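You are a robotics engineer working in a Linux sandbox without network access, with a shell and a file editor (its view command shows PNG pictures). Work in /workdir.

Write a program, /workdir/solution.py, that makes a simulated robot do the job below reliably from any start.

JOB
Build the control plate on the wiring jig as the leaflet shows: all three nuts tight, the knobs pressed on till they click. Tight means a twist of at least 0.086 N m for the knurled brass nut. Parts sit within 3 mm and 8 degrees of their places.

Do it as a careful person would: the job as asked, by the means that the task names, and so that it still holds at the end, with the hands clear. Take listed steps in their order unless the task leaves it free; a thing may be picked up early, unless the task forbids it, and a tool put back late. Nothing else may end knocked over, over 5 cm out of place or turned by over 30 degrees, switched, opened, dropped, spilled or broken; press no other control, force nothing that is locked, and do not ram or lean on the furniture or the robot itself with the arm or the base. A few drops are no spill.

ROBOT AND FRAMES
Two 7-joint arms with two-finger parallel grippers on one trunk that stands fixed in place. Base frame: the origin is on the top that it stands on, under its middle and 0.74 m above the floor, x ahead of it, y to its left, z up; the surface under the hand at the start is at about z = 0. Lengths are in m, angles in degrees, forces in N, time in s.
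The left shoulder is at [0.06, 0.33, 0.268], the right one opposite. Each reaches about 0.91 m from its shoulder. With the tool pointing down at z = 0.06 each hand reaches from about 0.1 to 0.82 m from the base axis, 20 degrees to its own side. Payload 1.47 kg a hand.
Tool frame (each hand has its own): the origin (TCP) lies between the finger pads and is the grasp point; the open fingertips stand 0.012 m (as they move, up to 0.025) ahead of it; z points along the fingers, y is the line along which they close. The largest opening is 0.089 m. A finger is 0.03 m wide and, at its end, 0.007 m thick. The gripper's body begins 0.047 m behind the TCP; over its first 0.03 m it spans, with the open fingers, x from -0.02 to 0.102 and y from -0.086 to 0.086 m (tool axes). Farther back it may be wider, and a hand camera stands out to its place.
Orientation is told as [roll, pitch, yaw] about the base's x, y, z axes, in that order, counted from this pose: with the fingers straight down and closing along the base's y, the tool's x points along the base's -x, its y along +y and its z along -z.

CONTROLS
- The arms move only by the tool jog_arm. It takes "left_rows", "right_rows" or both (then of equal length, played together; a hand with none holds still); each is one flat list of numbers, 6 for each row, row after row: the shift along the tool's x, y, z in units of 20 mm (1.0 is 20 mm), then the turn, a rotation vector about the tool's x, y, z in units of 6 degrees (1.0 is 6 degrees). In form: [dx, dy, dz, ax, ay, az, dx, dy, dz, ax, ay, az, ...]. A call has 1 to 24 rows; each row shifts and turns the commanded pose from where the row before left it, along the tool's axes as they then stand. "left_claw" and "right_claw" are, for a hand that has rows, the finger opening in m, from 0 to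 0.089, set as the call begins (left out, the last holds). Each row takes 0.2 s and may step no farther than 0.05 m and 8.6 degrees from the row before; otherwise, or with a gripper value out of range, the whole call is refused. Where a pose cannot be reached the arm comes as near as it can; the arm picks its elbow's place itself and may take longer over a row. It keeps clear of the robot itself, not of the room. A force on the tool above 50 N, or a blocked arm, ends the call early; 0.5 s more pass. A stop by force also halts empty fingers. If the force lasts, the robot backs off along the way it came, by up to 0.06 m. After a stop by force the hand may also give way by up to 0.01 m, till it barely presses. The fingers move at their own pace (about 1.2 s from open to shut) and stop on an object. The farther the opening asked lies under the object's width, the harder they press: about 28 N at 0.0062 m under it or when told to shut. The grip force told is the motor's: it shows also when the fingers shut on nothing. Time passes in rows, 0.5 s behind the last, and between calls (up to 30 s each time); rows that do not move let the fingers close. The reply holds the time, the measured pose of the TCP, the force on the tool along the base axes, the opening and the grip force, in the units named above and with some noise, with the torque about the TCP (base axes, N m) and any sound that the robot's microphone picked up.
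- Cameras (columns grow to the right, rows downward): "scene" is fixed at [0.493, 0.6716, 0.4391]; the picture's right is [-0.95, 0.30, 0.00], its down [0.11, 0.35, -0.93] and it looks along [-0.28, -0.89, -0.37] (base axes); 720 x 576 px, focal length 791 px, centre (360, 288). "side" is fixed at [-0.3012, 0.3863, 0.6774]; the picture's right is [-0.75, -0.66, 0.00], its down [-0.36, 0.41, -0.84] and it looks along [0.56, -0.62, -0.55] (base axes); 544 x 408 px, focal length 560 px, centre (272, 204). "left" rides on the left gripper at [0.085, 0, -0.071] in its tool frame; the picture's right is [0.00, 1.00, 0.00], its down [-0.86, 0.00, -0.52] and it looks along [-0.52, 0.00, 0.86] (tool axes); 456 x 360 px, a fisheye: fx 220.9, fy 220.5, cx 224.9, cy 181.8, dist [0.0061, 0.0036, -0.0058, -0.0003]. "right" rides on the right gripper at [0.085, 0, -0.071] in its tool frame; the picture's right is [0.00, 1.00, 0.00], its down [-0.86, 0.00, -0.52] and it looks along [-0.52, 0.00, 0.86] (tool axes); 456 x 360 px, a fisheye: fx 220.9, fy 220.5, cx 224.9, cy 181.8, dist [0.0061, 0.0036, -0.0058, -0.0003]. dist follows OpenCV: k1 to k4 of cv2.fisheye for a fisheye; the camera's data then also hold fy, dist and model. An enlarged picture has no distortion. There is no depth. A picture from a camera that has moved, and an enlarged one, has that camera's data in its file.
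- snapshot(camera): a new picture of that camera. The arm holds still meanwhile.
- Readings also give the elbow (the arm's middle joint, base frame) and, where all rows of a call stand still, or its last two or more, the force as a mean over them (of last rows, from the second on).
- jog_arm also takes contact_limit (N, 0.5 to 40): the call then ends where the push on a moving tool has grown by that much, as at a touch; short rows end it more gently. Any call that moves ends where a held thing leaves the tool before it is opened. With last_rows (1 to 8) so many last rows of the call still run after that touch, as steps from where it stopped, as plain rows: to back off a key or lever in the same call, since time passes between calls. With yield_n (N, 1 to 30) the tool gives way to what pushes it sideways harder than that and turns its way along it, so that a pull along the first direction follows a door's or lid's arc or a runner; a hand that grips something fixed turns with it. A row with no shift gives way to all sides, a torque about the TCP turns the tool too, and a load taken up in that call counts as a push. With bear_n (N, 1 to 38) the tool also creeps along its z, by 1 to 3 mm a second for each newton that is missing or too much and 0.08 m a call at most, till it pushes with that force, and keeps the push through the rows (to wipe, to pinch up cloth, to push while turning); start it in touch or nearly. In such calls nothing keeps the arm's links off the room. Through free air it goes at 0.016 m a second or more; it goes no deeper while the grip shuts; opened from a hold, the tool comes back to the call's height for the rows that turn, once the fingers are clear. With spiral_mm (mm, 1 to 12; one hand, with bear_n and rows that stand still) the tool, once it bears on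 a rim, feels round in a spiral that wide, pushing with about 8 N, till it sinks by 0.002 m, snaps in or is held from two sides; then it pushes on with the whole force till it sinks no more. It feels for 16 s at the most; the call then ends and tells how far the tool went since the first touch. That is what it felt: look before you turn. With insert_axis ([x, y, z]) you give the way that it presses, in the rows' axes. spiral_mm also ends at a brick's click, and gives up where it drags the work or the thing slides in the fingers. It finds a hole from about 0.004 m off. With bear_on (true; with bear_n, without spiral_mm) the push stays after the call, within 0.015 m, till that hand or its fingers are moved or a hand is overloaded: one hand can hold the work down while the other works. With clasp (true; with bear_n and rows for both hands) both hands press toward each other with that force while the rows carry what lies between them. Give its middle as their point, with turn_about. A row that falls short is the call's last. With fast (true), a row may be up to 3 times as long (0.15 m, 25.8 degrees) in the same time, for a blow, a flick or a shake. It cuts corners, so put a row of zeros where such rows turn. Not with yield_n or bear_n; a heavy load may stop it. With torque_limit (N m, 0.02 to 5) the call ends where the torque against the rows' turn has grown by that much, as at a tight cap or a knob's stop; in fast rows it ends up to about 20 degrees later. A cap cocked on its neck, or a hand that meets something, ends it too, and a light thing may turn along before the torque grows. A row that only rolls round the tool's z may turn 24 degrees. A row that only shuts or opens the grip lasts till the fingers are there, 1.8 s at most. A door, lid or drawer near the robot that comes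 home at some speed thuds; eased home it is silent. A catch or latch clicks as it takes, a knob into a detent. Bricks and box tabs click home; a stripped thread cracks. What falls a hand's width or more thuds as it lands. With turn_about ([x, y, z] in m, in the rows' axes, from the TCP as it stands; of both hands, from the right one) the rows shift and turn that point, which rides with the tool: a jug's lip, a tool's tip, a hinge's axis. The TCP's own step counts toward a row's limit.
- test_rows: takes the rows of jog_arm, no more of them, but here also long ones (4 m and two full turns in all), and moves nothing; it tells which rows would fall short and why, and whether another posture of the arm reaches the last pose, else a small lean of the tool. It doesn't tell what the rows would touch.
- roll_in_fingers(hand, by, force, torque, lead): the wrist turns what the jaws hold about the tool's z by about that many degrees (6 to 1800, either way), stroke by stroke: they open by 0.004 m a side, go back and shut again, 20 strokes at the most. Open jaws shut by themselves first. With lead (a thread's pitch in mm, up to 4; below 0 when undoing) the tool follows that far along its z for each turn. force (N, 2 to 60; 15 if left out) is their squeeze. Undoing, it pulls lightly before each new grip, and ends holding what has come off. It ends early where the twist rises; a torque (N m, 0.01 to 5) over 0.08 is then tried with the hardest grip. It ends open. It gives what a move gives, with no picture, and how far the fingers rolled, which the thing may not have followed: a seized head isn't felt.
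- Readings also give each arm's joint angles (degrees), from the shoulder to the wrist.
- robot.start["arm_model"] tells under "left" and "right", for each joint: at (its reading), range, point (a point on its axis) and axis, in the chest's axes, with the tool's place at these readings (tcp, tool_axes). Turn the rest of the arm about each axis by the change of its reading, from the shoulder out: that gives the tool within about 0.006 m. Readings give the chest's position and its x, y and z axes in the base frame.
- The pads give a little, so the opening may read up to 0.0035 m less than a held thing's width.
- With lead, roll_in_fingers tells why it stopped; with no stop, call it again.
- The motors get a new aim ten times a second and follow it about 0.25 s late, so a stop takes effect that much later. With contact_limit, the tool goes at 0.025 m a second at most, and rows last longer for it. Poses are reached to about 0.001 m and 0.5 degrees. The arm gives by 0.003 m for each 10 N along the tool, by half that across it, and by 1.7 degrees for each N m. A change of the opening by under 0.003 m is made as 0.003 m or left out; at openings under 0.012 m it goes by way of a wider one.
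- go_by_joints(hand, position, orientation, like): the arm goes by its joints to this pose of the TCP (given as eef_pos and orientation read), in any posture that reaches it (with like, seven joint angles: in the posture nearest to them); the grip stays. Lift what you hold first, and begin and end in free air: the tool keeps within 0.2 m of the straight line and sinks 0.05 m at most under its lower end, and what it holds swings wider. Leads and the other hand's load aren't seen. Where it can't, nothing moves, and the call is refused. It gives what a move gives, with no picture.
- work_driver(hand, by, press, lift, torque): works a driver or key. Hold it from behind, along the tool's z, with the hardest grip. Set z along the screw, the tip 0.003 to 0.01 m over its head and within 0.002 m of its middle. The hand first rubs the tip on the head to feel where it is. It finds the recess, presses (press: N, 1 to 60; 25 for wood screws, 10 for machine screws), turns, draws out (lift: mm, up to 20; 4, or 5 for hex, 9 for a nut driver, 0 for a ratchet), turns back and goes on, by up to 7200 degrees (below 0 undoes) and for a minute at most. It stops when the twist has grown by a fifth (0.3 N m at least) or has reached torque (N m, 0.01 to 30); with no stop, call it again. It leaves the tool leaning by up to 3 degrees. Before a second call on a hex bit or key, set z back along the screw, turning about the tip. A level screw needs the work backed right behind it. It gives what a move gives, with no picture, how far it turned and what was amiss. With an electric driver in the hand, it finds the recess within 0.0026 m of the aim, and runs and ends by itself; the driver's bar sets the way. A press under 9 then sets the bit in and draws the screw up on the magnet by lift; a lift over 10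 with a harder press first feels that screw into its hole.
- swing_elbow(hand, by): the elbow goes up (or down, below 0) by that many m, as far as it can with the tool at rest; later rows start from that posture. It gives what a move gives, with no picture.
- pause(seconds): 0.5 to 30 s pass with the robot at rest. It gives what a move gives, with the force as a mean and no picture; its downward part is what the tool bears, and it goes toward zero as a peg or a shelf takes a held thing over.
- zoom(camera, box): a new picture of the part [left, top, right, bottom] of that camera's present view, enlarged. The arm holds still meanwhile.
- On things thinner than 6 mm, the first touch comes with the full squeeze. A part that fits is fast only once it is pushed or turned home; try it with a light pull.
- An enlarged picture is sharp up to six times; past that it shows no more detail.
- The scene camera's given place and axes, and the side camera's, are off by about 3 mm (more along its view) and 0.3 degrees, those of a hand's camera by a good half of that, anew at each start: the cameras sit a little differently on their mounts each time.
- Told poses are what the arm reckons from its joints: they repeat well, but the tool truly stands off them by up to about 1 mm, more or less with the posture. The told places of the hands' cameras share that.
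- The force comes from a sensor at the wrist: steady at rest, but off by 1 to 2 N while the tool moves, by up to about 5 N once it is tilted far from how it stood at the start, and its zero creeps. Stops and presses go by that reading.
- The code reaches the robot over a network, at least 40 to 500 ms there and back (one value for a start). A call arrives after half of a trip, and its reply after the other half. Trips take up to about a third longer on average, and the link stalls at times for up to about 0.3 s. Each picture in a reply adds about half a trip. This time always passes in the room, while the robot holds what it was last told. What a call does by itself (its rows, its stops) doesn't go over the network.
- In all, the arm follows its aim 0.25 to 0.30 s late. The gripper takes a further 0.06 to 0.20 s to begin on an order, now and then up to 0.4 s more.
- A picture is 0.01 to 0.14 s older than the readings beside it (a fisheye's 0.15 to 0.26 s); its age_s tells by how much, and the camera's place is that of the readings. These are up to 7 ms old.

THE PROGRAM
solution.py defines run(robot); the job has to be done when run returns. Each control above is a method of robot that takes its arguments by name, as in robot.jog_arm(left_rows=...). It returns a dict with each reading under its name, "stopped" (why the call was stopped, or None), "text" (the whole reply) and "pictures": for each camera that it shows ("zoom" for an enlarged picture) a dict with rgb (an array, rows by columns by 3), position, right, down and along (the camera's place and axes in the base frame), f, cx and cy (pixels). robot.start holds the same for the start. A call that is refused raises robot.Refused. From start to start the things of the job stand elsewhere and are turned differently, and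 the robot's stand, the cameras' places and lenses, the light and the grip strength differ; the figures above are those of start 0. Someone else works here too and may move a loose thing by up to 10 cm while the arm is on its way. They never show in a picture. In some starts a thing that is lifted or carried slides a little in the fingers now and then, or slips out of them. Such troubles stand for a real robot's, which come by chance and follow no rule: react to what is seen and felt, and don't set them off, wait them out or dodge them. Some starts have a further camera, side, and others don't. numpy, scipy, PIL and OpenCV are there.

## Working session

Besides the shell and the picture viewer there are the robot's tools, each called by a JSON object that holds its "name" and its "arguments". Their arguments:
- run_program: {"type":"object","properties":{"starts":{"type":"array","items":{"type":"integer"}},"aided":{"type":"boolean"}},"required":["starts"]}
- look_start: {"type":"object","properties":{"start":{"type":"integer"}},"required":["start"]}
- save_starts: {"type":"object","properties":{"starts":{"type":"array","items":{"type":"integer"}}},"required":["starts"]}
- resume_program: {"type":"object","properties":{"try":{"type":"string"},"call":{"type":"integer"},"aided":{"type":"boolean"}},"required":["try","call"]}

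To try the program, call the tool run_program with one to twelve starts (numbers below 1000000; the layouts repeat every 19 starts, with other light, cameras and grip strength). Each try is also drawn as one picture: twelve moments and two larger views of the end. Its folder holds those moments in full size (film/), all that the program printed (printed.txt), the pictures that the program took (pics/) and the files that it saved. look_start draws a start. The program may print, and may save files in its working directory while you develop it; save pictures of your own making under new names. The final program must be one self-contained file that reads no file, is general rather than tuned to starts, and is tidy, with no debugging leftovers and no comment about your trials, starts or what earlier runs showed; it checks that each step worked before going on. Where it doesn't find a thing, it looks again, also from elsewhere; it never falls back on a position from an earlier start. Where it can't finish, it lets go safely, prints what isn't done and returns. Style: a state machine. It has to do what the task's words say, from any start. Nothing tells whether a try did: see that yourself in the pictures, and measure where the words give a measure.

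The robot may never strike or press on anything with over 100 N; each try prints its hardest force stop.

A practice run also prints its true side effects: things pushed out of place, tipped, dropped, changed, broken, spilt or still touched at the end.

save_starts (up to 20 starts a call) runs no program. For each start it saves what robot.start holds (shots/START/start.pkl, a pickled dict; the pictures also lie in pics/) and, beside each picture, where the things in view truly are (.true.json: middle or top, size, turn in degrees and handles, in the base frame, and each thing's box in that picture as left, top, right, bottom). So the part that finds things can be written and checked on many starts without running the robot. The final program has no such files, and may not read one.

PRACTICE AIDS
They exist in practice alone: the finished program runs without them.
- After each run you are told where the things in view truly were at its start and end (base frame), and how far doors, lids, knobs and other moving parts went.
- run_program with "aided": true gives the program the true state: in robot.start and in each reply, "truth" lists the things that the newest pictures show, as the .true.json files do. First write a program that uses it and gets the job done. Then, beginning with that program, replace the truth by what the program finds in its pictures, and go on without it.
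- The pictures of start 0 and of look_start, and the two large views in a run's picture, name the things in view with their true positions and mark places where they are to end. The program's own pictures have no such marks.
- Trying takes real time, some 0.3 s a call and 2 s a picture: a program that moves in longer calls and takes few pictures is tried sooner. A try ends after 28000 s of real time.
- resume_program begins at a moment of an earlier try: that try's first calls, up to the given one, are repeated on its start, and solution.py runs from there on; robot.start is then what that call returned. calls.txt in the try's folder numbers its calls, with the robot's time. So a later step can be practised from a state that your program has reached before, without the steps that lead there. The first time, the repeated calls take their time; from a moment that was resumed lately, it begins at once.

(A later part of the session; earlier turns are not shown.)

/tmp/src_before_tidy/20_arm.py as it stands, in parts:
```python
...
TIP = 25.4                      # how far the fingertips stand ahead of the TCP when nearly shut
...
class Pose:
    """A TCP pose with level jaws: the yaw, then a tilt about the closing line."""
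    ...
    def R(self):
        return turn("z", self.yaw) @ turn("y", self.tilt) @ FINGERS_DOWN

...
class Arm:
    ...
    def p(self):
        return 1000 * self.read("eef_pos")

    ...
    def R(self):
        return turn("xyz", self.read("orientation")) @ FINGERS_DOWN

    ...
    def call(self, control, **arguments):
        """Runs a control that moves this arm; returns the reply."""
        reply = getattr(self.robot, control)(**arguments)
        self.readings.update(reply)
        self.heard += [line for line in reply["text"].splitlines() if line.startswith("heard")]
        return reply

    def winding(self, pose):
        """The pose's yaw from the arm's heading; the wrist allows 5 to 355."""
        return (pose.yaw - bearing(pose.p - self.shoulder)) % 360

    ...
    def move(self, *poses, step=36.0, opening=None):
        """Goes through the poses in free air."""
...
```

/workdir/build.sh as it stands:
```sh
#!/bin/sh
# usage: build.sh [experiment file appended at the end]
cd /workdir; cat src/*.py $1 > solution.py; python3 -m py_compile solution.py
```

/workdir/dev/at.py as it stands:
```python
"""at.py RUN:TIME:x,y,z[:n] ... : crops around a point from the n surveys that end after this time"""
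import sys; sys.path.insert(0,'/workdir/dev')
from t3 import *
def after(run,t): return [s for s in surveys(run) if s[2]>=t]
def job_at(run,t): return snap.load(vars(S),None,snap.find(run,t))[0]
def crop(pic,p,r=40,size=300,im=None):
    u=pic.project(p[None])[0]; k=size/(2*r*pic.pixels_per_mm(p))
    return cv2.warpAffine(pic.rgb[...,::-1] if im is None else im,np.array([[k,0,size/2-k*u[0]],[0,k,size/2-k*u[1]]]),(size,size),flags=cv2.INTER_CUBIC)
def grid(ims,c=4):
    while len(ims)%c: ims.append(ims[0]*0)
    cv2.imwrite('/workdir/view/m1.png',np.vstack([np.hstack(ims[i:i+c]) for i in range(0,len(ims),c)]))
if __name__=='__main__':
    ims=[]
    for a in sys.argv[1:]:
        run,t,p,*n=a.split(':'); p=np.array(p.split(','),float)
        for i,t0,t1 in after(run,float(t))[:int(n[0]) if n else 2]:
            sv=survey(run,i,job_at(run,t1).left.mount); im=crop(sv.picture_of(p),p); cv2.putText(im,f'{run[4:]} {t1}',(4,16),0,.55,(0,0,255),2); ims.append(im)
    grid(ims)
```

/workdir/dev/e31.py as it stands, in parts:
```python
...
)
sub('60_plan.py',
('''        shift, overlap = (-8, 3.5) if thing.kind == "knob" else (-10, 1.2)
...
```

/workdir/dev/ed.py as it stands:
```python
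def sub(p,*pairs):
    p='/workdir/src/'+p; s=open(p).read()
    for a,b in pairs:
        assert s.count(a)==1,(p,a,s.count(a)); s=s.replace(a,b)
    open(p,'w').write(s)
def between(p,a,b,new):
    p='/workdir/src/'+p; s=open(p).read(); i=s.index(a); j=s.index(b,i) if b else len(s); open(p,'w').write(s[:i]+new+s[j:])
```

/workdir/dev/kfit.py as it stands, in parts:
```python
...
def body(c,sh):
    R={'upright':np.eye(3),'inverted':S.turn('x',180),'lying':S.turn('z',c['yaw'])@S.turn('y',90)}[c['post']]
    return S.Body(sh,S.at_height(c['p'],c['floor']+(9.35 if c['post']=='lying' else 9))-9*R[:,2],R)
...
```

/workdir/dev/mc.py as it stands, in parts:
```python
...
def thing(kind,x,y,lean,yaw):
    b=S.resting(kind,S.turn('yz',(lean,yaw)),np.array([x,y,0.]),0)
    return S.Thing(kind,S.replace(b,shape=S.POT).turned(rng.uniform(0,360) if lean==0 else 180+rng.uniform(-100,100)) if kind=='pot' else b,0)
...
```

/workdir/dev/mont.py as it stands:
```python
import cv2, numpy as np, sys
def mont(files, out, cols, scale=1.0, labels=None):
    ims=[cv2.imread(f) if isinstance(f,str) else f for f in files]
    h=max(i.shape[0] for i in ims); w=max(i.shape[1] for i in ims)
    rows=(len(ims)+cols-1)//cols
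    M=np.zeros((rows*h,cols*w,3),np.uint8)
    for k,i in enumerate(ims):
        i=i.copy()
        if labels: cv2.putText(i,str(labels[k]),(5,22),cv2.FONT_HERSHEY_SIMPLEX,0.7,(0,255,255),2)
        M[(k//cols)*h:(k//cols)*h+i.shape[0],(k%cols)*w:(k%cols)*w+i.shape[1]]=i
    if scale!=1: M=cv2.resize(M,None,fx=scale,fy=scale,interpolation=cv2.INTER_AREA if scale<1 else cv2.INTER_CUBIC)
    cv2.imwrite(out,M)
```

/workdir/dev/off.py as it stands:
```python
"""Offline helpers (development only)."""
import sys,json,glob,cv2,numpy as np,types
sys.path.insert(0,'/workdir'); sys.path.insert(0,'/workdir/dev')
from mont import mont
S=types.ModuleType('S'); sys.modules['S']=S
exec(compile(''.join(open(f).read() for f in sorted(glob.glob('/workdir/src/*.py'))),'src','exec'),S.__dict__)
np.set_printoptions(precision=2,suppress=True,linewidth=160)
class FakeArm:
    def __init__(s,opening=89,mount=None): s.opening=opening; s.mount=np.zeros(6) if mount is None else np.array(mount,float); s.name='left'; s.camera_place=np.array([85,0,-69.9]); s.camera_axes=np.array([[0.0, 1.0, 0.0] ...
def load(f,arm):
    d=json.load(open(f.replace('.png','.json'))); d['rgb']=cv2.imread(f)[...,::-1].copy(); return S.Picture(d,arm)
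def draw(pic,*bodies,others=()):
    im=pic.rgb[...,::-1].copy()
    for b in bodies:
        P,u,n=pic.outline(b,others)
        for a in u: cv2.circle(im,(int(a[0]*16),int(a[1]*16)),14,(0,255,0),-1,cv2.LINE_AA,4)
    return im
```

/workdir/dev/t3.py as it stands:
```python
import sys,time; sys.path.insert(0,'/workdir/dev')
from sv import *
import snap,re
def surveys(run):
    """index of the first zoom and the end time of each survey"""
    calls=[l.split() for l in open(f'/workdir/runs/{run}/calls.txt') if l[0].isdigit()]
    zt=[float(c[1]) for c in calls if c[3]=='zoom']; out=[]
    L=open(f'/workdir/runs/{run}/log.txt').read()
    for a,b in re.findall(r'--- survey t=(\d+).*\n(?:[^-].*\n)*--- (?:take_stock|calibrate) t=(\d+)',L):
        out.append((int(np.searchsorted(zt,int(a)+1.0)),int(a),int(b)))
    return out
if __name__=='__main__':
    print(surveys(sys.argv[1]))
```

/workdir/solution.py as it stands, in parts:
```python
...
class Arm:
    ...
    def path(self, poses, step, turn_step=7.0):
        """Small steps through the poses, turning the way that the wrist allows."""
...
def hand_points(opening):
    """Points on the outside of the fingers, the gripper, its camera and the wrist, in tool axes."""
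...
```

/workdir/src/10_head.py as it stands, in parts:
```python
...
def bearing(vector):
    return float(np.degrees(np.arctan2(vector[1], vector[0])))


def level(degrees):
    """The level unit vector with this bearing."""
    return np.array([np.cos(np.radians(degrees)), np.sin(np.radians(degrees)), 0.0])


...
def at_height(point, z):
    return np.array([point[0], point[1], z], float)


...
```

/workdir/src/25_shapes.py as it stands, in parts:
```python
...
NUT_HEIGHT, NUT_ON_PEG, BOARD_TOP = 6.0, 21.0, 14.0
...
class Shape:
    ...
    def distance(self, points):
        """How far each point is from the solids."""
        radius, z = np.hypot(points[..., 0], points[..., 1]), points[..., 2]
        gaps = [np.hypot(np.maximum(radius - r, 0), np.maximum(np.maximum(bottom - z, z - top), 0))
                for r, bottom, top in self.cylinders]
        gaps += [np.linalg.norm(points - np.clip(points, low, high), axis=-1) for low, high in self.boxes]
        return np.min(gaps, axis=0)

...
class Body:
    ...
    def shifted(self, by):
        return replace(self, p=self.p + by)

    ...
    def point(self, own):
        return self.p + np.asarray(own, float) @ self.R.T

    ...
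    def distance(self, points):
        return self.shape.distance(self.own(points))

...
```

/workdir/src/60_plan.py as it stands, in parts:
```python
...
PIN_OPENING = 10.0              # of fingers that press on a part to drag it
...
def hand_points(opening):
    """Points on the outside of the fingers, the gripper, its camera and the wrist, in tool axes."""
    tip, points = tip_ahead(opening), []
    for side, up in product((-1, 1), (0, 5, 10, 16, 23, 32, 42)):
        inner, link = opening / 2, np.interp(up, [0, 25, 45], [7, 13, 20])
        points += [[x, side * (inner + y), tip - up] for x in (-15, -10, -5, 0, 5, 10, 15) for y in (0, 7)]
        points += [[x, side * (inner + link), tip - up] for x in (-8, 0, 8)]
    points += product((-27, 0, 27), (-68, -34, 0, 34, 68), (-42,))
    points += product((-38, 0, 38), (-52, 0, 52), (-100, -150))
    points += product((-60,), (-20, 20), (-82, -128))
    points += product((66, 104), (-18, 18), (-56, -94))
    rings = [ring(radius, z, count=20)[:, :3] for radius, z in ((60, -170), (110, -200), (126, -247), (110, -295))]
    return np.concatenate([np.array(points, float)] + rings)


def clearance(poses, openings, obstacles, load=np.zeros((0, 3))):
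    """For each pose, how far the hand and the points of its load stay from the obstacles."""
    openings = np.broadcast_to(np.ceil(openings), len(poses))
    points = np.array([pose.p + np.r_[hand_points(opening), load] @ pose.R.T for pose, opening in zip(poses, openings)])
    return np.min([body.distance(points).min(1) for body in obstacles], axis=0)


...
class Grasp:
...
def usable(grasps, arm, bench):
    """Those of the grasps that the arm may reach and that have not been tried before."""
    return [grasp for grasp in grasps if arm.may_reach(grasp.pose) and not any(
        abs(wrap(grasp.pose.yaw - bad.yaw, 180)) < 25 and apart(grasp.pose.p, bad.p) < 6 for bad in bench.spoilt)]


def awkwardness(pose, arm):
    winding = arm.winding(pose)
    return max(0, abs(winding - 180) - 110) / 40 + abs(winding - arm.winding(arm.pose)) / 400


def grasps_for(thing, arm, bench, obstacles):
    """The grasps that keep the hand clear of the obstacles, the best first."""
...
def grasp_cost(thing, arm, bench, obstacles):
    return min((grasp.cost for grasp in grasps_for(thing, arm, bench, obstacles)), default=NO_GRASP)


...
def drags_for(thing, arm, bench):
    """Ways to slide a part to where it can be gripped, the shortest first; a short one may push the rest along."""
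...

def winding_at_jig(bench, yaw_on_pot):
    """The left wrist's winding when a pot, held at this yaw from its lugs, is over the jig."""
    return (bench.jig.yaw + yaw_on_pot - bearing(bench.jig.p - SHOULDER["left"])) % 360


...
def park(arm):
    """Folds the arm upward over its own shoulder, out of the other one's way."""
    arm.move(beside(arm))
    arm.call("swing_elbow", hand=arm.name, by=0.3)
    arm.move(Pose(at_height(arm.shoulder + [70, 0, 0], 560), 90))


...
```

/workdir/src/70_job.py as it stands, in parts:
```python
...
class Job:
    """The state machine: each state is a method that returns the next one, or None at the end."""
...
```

```bash
cd /workdir; grep -n "DROP\|TROUBLE\|^grasp\|look plate\|^plate \|^rest " runs/067_start110/log.txt | sed -n 1,70p | cut -c1-190; python3 dev/at.py 067_start106:1226:273,-231,3:2 067_start108:1748:136,-299,9:2
```

```text
6:rest [ 482.7 -153.8   14.1] -1 s0.64
7:plate [(array([381.9, -39.8,  14.1]), 8, 0.94)]
21:grasp left pot [321.2  84.4  38.9] yaw 30 tilt 0 open 19.0 cost 0.4 slide None
24:grasp left pot [320.8  84.7  38.9] yaw 30 tilt 0 open 19.0 cost 0.2 slide None
37:grasp left pot [327.9 179.1  38.9] yaw 120 tilt 0 open 19.0 cost 0.2 slide None
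40:TROUBLE in approach: the pot is not at [328. 179.   7.]
51:rest [ 482.7 -147.3   14.1] 0 s0.63
52:plate [(array([382. , -39.9,  14.1]), 8, 0.93)]
65:grasp left pot [365.6 123.1  38.9] yaw 120 tilt 0 open 19.0 cost 0.2 slide None
68:grasp left pot [364.9 123.5  38.9] yaw 120 tilt 0 open 19.0 cost 0.0 slide None
80:grasp left pot [83.6 20.1 44.2] yaw 165 tilt -12 open 19.0 cost 11.7 slide None
83:grasp left pot [82.3 19.9 44.2] yaw 165 tilt -12 open 19.0 cost 11.2 slide None
91:grasp left pot [340.7 119.8  38.9] yaw 150 tilt 0 open 19.0 cost 0.0 slide None
94:grasp left pot [340.2 119.1  38.9] yaw 150 tilt 0 open 19.0 cost 0.0 slide None
99:DROP ('pot', 1) at [336.1 105.6  52. ] row 2/23
100:TROUBLE in fit_pot: test drop
111:rest [ 482.9 -153.6   14.1] -1 s0.63
112:plate [(array([382. , -39.7,  14.1]), 8, 0.93)]
124:grasp left pot [320.1  90.6  38.9] yaw 150 tilt 0 open 19.0 cost 0.4 slide None
127:grasp left pot [319.2  90.6  38.9] yaw 150 tilt 0 open 19.0 cost 0.0 slide None
147:grasp left knob [378.  -39.1  46.4] yaw 30 tilt 0 open 28.54001890769027 cost 0.3 slide None
150:grasp left knob [377.7 -39.3  46.4] yaw 30 tilt 0 open 28.54001890769027 cost 0.3 slide None
158:grasp left plate [382.  -39.7  37.5] yaw 98 tilt 0 open 44.0 cost 0.1 slide None
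159:look plate lean 0 to 0 [381.2 -39.5  15.2] moved [-0.7  0.2 -0.1] yaw 8 floor 14 s0.82
161:grasp left plate [381.2 -39.5  37.4] yaw 98 tilt 0 open 44.0 cost 0.0 slide None
166:DROP ('plate', 0) at [300.9 -91.2  66. ] row 8/13
167:TROUBLE in fit_plate: test drop
180:rest [382.6 -39.7  14.1] 8 s0.93
181:plate [(array([323.3, -90.4,  14.1]), -3, 0.9)]
202:grasp left plate [326.6 -26.5  26.1] yaw 87 tilt 0 open 39.0 cost 7.7 slide None
203:look plate lean 0 to 0 [323.7 -89.3   1.3] moved [0.4 1.1 0.1] yaw -3 floor 0 s0.79
205:grasp left plate [326.8 -25.4  26.1] yaw 87 tilt 0 open 39.0 cost 7.2 slide None
211:TROUBLE in fit_plate: the left arm was stopped: stopped in row 4 (left hand): the held thing left the tool; the commanded pose is now the measured one
224:rest [382.7 -39.3  14.1] 8 s0.93
225:plate [(array([323.5, -86.8,  14.1]), -3, 0.88)]
248:grasp left plate [326.2 -34.9  26.1] yaw 87 tilt 0 open 39.0 cost 7.7 slide None
249:look plate lean 0 to 0 [323.9 -87.4   1.3] moved [ 0.3 -0.6  0.2] yaw -2 floor 0 s0.79
251:grasp left plate [326.1 -31.5  26.1] yaw 88 tilt 0 open 39.0 cost 7.9 slide None
254:TROUBLE in take: the fingers met something 12 mm above the grasp
267:rest [382.6 -39.7  14.1] 8 s0.93
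268:plate [(array([323.5, -88.7,  14.1]), -2, 0.88)]
287:grasp left plate [325.5 -40.7  26.1] yaw 88 tilt 0 open 39.0 cost 8.7 slide None
288:look plate lean 0 to 0 [323.9 -87.6   1.3] moved [0.5 1.1 0.1] yaw -2 floor 0 s0.76
290:grasp left plate [325.9 -39.6  26.1] yaw 88 tilt 0 open 39.0 cost 7.9 slide None
293:TROUBLE in take: the fingers met something 12 mm above the grasp
306:rest [382.5 -39.2  14.1] 8 s0.92
307:plate [(array([324. , -86.8,  14.1]), -3, 0.87)]
326:grasp left plate [326.3 -46.9  26.1] yaw 87 tilt 0 open 39.0 cost 7.3 slide None
327:look plate lean 0 to 0 [323.8 -87.4   1.3] moved [-0.3 -0.6  0.2] yaw -2 floor 0 s0.79
329:grasp left plate [325.4 -47.5  26.1] yaw 88 tilt 0 open 39.0 cost 8.4 slide None
332:TROUBLE in take: the fingers met something 12 mm above the grasp
345:rest [382.6 -39.6  14.1] 8 s0.93
346:plate [(array([323.5, -88.5,  14.1]), -3, 0.9)]
365:grasp left plate [324.9 -56.5  26.1] yaw 87 tilt 0 open 39.0 cost 8.9 slide None
366:look plate lean 0 to 0 [324.1 -87.7   1.3] moved [0.6 0.8 0.1] yaw -2 floor 0 s0.80
368:grasp left plate [325.3 -55.7  26.1] yaw 88 tilt 0 open 39.0 cost 8.1 slide None
371:TROUBLE in take: the fingers met something 12 mm above the grasp
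384:rest [382.6 -39.5  14.1] 8 s0.93
385:plate [(array([323. , -87.4,  14.1]), -2, 0.87)]
404:grasp left plate [323.  -87.4  27.7] yaw 30 tilt 0.0 open 10.0 cost 0.9 slide [9.2 3.8 0. ]
405:look plate lean 0 to 0 [324.1 -87.2   1.2] moved [1.2 0.3 0.1] yaw -2 floor 0 s0.77
407:grasp left plate [325.1 -63.2  26.1] yaw 88 tilt 0 open 39.0 cost 8.2 slide None
408:look plate lean 0 to 0 [323.9 -87.5   1.4] moved [-0.2 -0.3  0.1] yaw -2 floor 0 s0.77
410:grasp left plate [324.9 -63.5  26.1] yaw 88 tilt 0 open 39.0 cost 8.5 slide None
413:TROUBLE in take: the fingers met something 12 mm above the grasp
426:rest [382.6 -39.7  14.1] 8 s0.93
427:plate [(array([323.6, -88.5,  14.1]), -3, 0.9)]
446:grasp left plate [323.6 -88.5  27.7] yaw 30 tilt 0.0 open 10.0 cost 0.7 slide [7.1 7.1 0. ]
447:look plate lean 0 to 0 [324.  -87.3   1.3] moved [0.4 1.2 0.1] yaw -2 floor 0 s0.79
449:grasp left plate [324.7 -71.4  26.1] yaw 88 tilt 0 open 39.0 cost 8.6 slide None
```

View /workdir/view/m1.png

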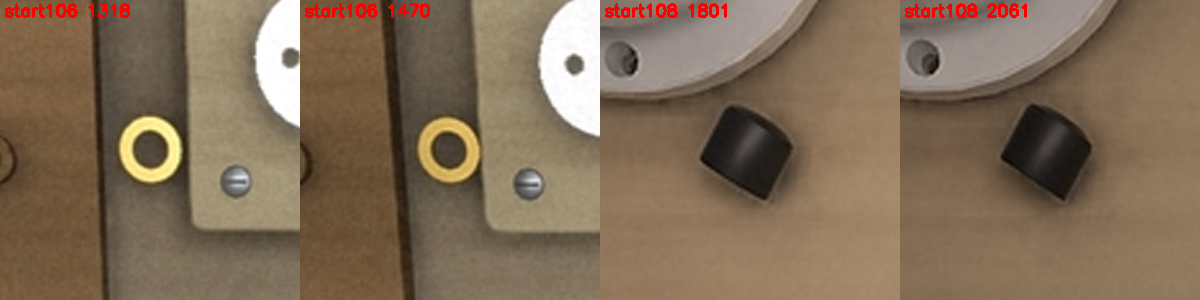

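```bash
cd /workdir; sed -n 446,560p runs/067_start110/log.txt | grep "DROP\|TROUBLE\|^grasp\|look plate\|^plate \|^rest \|^---" | cut -c1-150 | head -30; grep -m2 -n "^jig" runs/067_start110/log.txt | cut -c1-200; sed -n 249,254p runs/067_start110/log.txt | cut -c1-220
cat > exp/e_prof.py <<'E'


def run(robot):
    job = Job(robot); arm = job.left
    park(job.right)
    cam = robot.start["pictures"]["scene"]
    eye, along = 1000 * np.array(cam["position"]), np.array(cam["along"])
    tcp = eye + 520 * along
    for yaw_off in (180, 270):
        pose = Pose(tcp, bearing(along) + yaw_off)
        print(pose, arm.winding(pose))
        for opening in (39, 26, 10, 0) if yaw_off == 180 else (26,):
            arm.move(pose, opening=opening)
            arm.call("pause", seconds=1.5)
            q = np.array([cam["right"], cam["down"], cam["along"]]) @ (arm.p - eye)
            u = np.array([cam["cx"], cam["cy"]]) + cam["f"] * q[:2] / q[2]
            robot.zoom(camera="scene", box=[u[0] - 80, u[1] - 105, u[0] + 80, u[1] + 55])
            print(arm.p.tolist(), arm.R.tolist(), arm.opening)
E
./build.sh exp/e_prof.py
```

```text
grasp left plate [323.6 -88.5  27.7] yaw 30 tilt 0.0 open 10.0 cost 0.7 slide [7.1 7.1 0. ]
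look plate lean 0 to 0 [324.  -87.3   1.3] moved [0.4 1.2 0.1] yaw -2 floor 0 s0.79
grasp left plate [324.7 -71.4  26.1] yaw 88 tilt 0 open 39.0 cost 8.6 slide None
look plate lean 0 to 0 [323.8 -87.4   1.4] moved [-0.2 -0.1  0.2] yaw -2 floor 0 s0.77
grasp left plate [324.5 -71.5  26.1] yaw 88 tilt 0 open 39.0 cost 8.7 slide None
--- take t=1537 [-19   9  39]
TROUBLE in take: the fingers met something 12 mm above the grasp
--- recover t=1542 [-17  11  35]
--- survey t=1564 [-15   7  48]
--- take_stock t=1622 [-7 17 90]
rest [382.5 -39.5  14.1] 8 s0.93
plate [(array([323.1, -87.5,  14.1]), -2, 0.87)]
--- choose t=1622 [-7 17 90]
--- straighten t=1622 [-7 17 90]
--- choose t=1646 [-6  3 48]
--- approach t=1646 [-6  3 48]
grasp left plate [323.1 -87.5  27.7] yaw 30 tilt 0.0 open 10.0 cost 0.9 slide [9.2 3.8 0. ]
look plate lean 0 to 0 [324.1 -87.2   1.3] moved [1.1 0.3 0.1] yaw -2 floor 0 s0.76
grasp left plate [324.5 -79.2  26.1] yaw 88 tilt 0 open 39.0 cost 8.6 slide None
look plate lean 0 to 0 [324.  -87.3   1.4] moved [-0.1 -0.1  0.1] yaw -2 floor 0 s0.77
grasp left plate [324.3 -79.3  26.1] yaw 88 tilt 0 open 39.0 cost 8.6 slide None
--- take t=1661 [-20  10  39]
TROUBLE in take: the fingers met something 12 mm above the grasp
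--- recover t=1666 [-18  12  35]
--- survey t=1688 [-17   8  48]
--- take_stock t=1746 [-3 17 89]
rest [382.6 -39.6  14.1] 8 s0.93
plate [(array([323.6, -88.6,  14.1]), -3, 0.89)]
--- choose t=1746 [-3 17 89]
--- straighten t=1746 [-3 17 89]
4:jig [ 254.9 -120.8   22. ] -180.0 s0.93 [0.89, 0.89, 0.83, 0.89, 0.92, 0.85] [-0.8 -0.3 -1.8] [-0.1 -0.1 -0. ]
look plate lean 0 to 0 [323.9 -87.4   1.3] moved [ 0.3 -0.6  0.2] yaw -2 floor 0 s0.79
      [v042]
grasp left plate [326.1 -31.5  26.1] yaw 88 tilt 0 open 39.0 cost 7.9 slide None
--- take t=936 [-15   5  37]
at grasp off [-0.3  0.3 12.3]
TROUBLE in take: the fingers met something 12 mm above the grasp
```

{"name": "run_program", "arguments": {"starts": [0]}}

```text
start 0: the program ran to its end; ended at 30 s after 18 calls; force stops 0; side effects: none; picture: runs/069_start0/film.png
truly, at the start (base frame, m): control pot middle [0.162, -0.144, 0.017], turned 150.0 degrees; control pot middle [0.438, 0.035, 0.017], turned 178.0 degrees; control pot middle [0.362, 0.151, 0.017], turned 81.0 degrees; control plate middle [0.387, -0.115, 0.015], turned -85.0 degrees; knurled brass nut middle [0.18, -0.25, 0.024], turned 91.0 degrees; black dome knob middle [0.416, -0.124, 0.009], turned -134.0 degrees; knurled brass nut middle [0.229, -0.249, 0.024], turned 91.0 degrees; black dome knob middle [0.46, -0.348, 0.009], turned -23.0 degrees; knurled brass nut middle [0.279, -0.249, 0.024], turned 91.0 degrees; black dome knob middle [0.18, -0.089, 0.009], turned 29.0 degrees; control plate leaflet middle [0.603, -0.174, 0.133], turned -88.0 degrees; plate rest middle [0.387, -0.115, 0.007], turned -85.0 degrees; knob board middle [0.23, -0.277, 0.013], turned -89.0 degrees; pole piece middle [0.394,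 0.296, 0.021], turned -90.0 degrees; pole piece middle [0.362, 0.296, 0.021], turned -90.0 degrees; pole piece middle [0.33, 0.296, 0.021], turned -90.0 degrees
truly, at the end (base frame, m): control pot middle [0.162, -0.144, 0.017], turned 150.0 degrees; control pot middle [0.438, 0.035, 0.017], turned 178.0 degrees; control pot middle [0.362, 0.151, 0.017], turned 81.0 degrees; control plate middle [0.387, -0.115, 0.015], turned -85.0 degrees; knurled brass nut middle [0.18, -0.25, 0.024], turned 91.0 degrees; black dome knob middle [0.416, -0.124, 0.009], turned -134.0 degrees; knurled brass nut middle [0.229, -0.249, 0.024], turned 91.0 degrees; black dome knob middle [0.46, -0.348, 0.009], turned -23.0 degrees; knurled brass nut middle [0.279, -0.249, 0.024], turned 91.0 degrees; black dome knob middle [0.18, -0.089, 0.009], turned 29.0 degrees; pole piece middle [0.362, 0.296, 0.021], turned -90.0 degrees; pole piece middle [0.33, 0.296, 0.021], turned -90.0 degrees; pole piece middle [0.394, 0.296, 0.021], turned -90.0 degrees; pole piece middle [0.298, 0.296, 0.021], turned -90.0 degrees; pole piece middle [0.266, 0.296, 0.021], turned -90.0 degrees; drilled pole block middle [0.33, 0.32, 0.009], turned -90.0 degrees
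Pose(p=array([348.1, 211.2, 245.6]), yaw=72.53329437393614, tilt=0.0) 94.9418281643739
[347.9, 210.5, 244.60000000000002] [[-0.2990403367910295, -0.9542326931015792, 0.0038528415507422384], [-0.9542388751255122, 0.2990447839470225, 0.0006216054019764577], [-0.001745328365898309, -0.0034906460986589443, -0.9999923845803573]] 38.6
[348.1, 211.29999999999998, 244.7] [[-0.2990403367910295, -0.9542326931015792, 0.0038528415507422384], [-0.9542388751255122, 0.2990447839470225, 0.0006216054019764577], [-0.001745328365898309, -0.0034906460986589443, -0.9999923845803573]] 26.1
[348.0, 211.29999999999998, 244.7] [[-0.2990403367910295, -0.9542326931015792, 0.0038528415507422384], [-0.9542388751255122, 0.2990447839470225, 0.0006216054019764577], [-0.001745328365898309, -0.0034906460986589443, -0.9999923845803573]] 10.1
[348.0, 211.29999999999998, 244.60000000000002] [[-0.2990403367910295, -0.9542326931015792, 0.0038528415507422384], [-0.9542388751255122, 0.2990447839470225, 0.0006216054019764577], [-0.001745328365898309, -0.0034906460986589443, -0.9999923845803573]] 0.0
Pose(p=array([348.1, 211.2, 245.6]), yaw=162.53329437393614, tilt=0.0) 184.9418281643739
[348.8, 210.5, 245.5] [[0.9531892160009066, -0.3023723337967514, -0.0011358934294344286], [-0.3023694302148818, -0.9531882949304824, 0.002191364654143124], [-0.0017453283658983088, -0.001745325707611866, -0.9999969538288951]] 26.1
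```

```bash
cd /workdir; cp exp/final_v1.py solution.py; ls runs/069_start0/pics | head -20; cat > dev/t17.py <<'E'
import sys; sys.path.insert(0,'/workdir/dev')
from off import *
import ast,re
L=[l for l in open('/workdir/runs/069_start0/printed.txt') if l.startswith('[')]
fs=sorted(glob.glob('/workdir/runs/069_start0/pics/*zoom*.png'))
ims=[]
for l,f in zip(L,fs):
    p,R,op=ast.literal_eval(re.sub(r'\] \[\[','],[[',l).replace(']] ',']],')); p=np.array(p); R=np.array(R)
    d=json.load(open(f.replace('.png','.json'))); im=cv2.imread(f); k=2
    im=cv2.resize(np.uint8(255*(im/255.)**.5),None,fx=k,fy=k,interpolation=cv2.INTER_CUBIC)
    A=np.array([d['right'],d['down'],d['along']]); e=1000*np.array(d['position'])
    P=p+S.hand_points(round(op))@R.T; q=(P-e)@A.T; u=k*(np.array([d['cx'],d['cy']])+d['f']*q[:,:2]/q[:,2:])
    for a in u: cv2.circle(im,(int(a[0]),int(a[1])),2,(0,255,0),-1)
    print(im.shape, d['f']*k/520)
    ims.append(im)
h,w=ims[0].shape[:2]
cv2.imwrite('/workdir/view/m1.png',np.hstack([i[h//4:,w//4:3*w//4] for i in ims[:2]]))
cv2.imwrite('/workdir/view/m2.png',np.hstack([i[h//4:,w//4:3*w//4] for i in ims[3:5]]))
E
python3 dev/t17.py
```

```text
000_left.json
000_left.png
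000_right.json
000_right.png
000_scene.json
000_scene.png
000_side.json
000_side.png
008_zoom.json
008_zoom.png
011_zoom.json
011_zoom.png
015_zoom.json
015_zoom.png
019_zoom.json
019_zoom.png
023_zoom.json
023_zoom.png
(1152, 1440, 3) 10.956153846153846
(1152, 1440, 3) 10.956153846153846
(1152, 1440, 3) 10.956153846153846
(1152, 1440, 3) 10.956153846153846
(1152, 1440, 3) 10.956153846153846
```

View /workdir/view/m1.png

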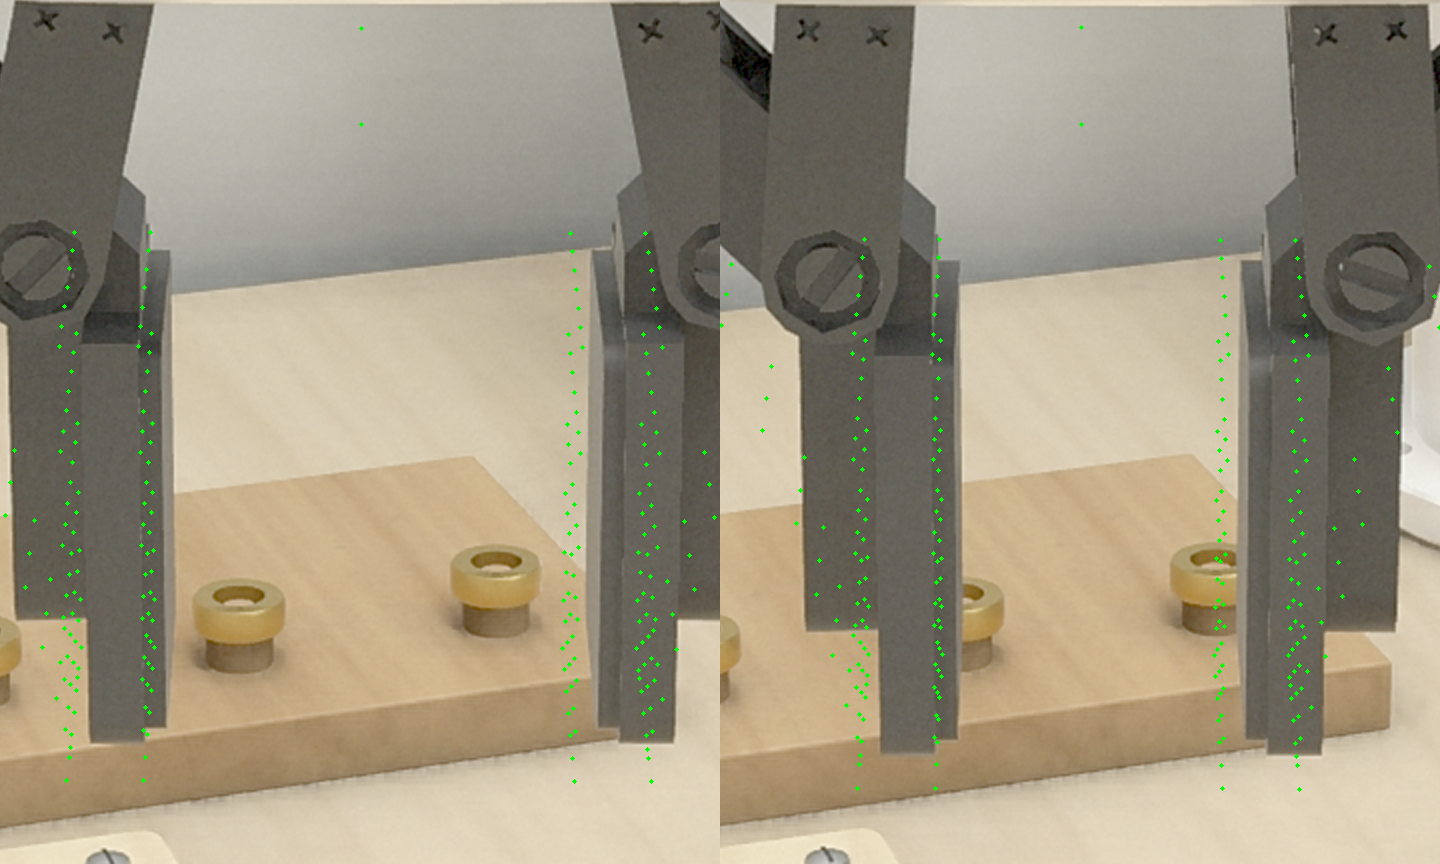

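View /workdir/view/m2.png

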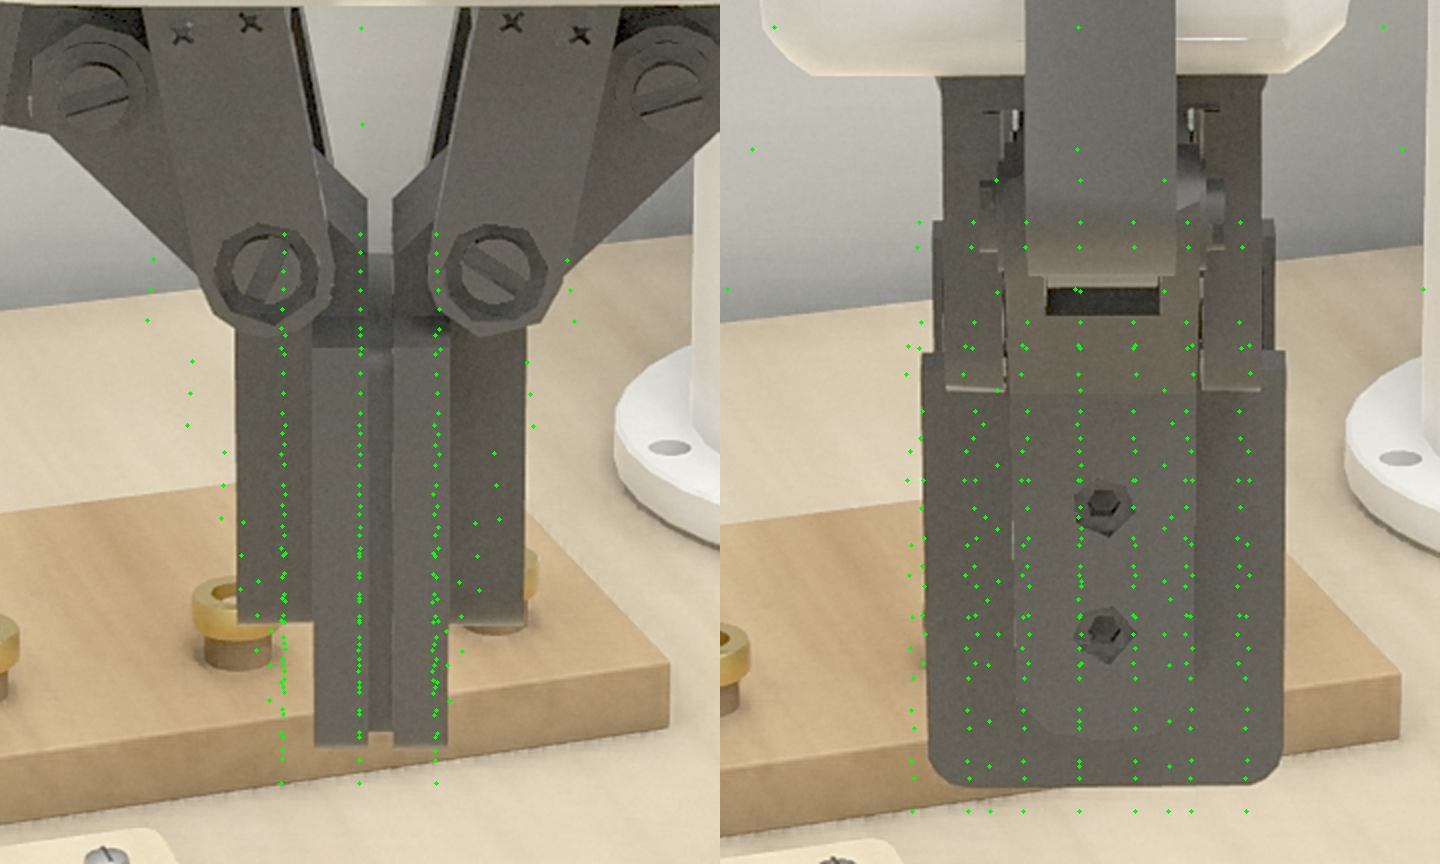

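```bash
cd /workdir; python3 - <<'E'
import cv2,numpy as np
ims=[cv2.imread(f'runs/069_start0/pics/{n}_zoom.png') for n in ('011','023')]
cv2.imwrite('view/m3.png',np.hstack([np.uint8(255*(i/255.)**.5) for i in ims]))
E
```

```text
(no output)
```

View /workdir/view/m3.png

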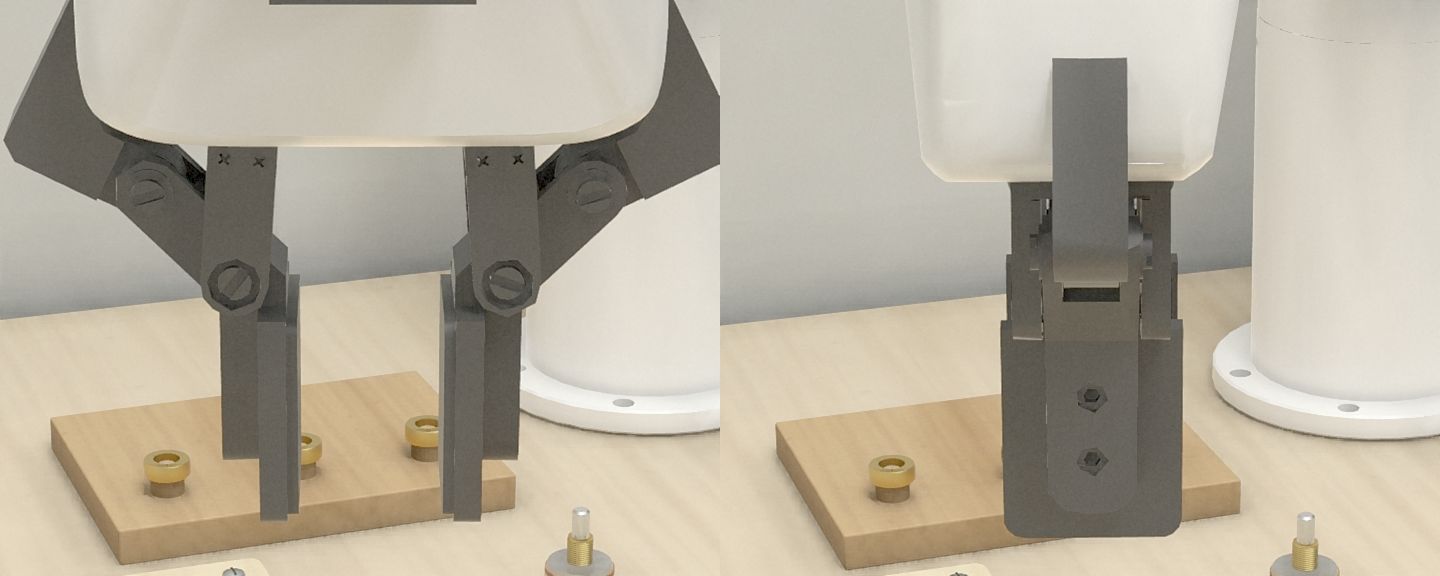

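```bash
cd /workdir; python3 - <<'E'
import sys; sys.path.insert(0,'dev')
from ed import *
sub('60_plan.py',
('''    for side, up in product((-1, 1), (0, 5, 10, 16, 23, 32, 42)):
        inner, link = opening / 2, np.interp(up, [0, 25, 45], [7, 13, 20])
        points += [[x, side * (inner + y), tip - up] for x in (-15, -10, -5, 0, 5, 10, 15) for y in (0, 7)]
        points += [[x, side * (inner + link), tip - up] for x in (-8, 0, 8)]
''','''    for side, up in product((-1, 1), (0, 4, 7.5, 12, 17, 24, 32, 42)):
        inner, rib = opening / 2, np.interp(up, [7, 7.5, 32, 42], [7, 13.3, 13.3, 19])
        points += [[x, side * (inner + y), tip - up] for x in (-15, -10, -5, 0, 5, 10, 15) for y in (0, 7)]
        points += [[x, side * (inner + rib), tip - up] for x in (-8, 0, 8)]
'''),
('''def winding_at_jig(''','''def shoves_for(thing, arm, bench):
    """Ways to slide a board a little, so that the fingers get at a part that lies wedged in beside it."""
    obstacles, shoves = bench.obstacles(thing), []
    for board in bench.boards:
        if thing.floor > 0 or board.distance(thing.middle) > 25 or bench.shoves >= 2:
            continue
        load = [body for body in obstacles if body.shape is not board.shape and board.distance(at_height(body.p, 1)) == 0]
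        others = [body for body in obstacles if all(body is not moved for moved in [board] + load)]
        pins = usable([Grasp(Pose(board.point([x, y, BOARD_TOP + TIP]), board.yaw + yaw), 0, 0, np.hypot(x, y) / 3)
                       for x, y, yaw in product((0, -15, 15), (0, -15, 15), range(0, 360, 90))], arm, bench)
        for slide in (SHOVE * level(board.yaw + angle) for angle in range(0, 360, 90)):
            moved = [body.shifted(slide) for body in [board] + load]
            if min(body.distance(moved[0].hull).min() for body in others + [thing.body]) > 1:
                cost = grasp_cost(thing, arm, bench, others + moved)
                shoves += [replace(pin, cost=pin.cost + cost + awkwardness(pin.pose, arm), slide=slide, shove=True)
                           for pin in pins if clearance([pin.pose], PIN_OPENING, load + others)[0] > 3]
    yield from sorted(shoves, key=lambda shove: shove.cost)


def winding_at_jig('''))
E
cat > dev/t18.py <<'E'
"""t18.py RUN:TIME:kind ... : grasps / drags that the planner finds at an approach snapshot"""
import sys,time; sys.path.insert(0,'/workdir/dev')
from at import *
from itertools import islice
for a in sys.argv[1:]:
    run,t=a.split(':'); job=job_at(run,float(t)); b=job.bench; th=job.thing; b.spoilt=[]
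    print(run,t,th.kind,th.middle,'lean',round(th.body.lean),'to',round(S.bearing(th.body.R[:,2])),'floor',th.floor)
    for arm in (job.left,job.right):
        for name,gen in (('grasp',lambda:S.grasps_for(th,arm,b,b.obstacles(th))),('drag',lambda:S.drags_for(th,arm,b)),('shove',lambda:S.shoves_for(th,arm,b))):
            t0=time.time(); G=list(islice(gen(),4))
            print('  ',arm.name,name,f'{time.time()-t0:.1f}s',' | '.join(f'{g.pose.p.round()} y{g.pose.yaw:.0f} t{g.pose.tilt} c{g.cost:.1f} {"" if g.slide is None else g.slide[:2].round()}' for g in G))
E
grep -n "^--- approach" runs/067_start106/log.txt | tail -24 | head -3;  grep -n "^--- approach" runs/067_start108/log.txt | tail -28 | head -12; grep -n "^--- approach" runs/067_start110/log.txt | sed -n 8,11p; grep -n "TROUBLE\|DROP" runs/067_start108/log.txt | head -14 | cut -c1-160
```

```text
388:--- approach t=1470 [-7 17 90]
410:--- approach t=1633 [-3 17 89]
432:--- approach t=1783 [-7 17 90]
538:--- approach t=1730 [-8  0 41]
566:--- approach t=1822 [-2  0 42]
577:--- approach t=1860 [-23   2  29]
588:--- approach t=1889 [-21   1  56]
617:--- approach t=1944 [-5  0 41]
637:--- approach t=2084 [-6  0 42]
657:--- approach t=2223 [-2  0 42]
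677:--- approach t=2361 [-6  1 42]
697:--- approach t=2499 [-2  0 42]
717:--- approach t=2638 [-4  0 42]
737:--- approach t=2775 [-1  0 42]
757:--- approach t=2911 [-4  0 42]
157:--- approach t=588 [-5  0 28]
201:--- approach t=754 [-10   4  49]
247:--- approach t=930 [-12   6  48]
286:--- approach t=1045 [-7  4 48]
44:DROP ('pot', -1) at [289.4   2.3  70. ] row 33/49
45:TROUBLE in fit_pot: test drop
153:DROP ('nut', 0) at [208.5 -83.1  86. ] row 12/14
154:TROUBLE in fit_nut: test drop
356:DROP ('nut', -1) at [325.   67.6  38. ] row 4/24
357:TROUBLE in fit_nut: test drop
517:DROP ('knob', -1) at [235.4 -82.2  96. ] row 7/15
518:TROUBLE in fit_knob: test drop
548:TROUBLE in fit_knob: the left arm was stopped: stopped in row 6 (left hand): the held thing left the tool; the commanded pose is now the measured one
620:TROUBLE in approach: there is no way to take the knob at [ 136. -299.    9.]
640:TROUBLE in approach: there is no way to take the knob at [ 136. -299.    9.]
660:TROUBLE in approach: there is no way to take the knob at [ 136. -299.    9.]
680:TROUBLE in approach: there is no way to take the knob at [ 136. -299.    9.]
700:TROUBLE in approach: there is no way to take the knob at [ 136. -299.    9.]
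```

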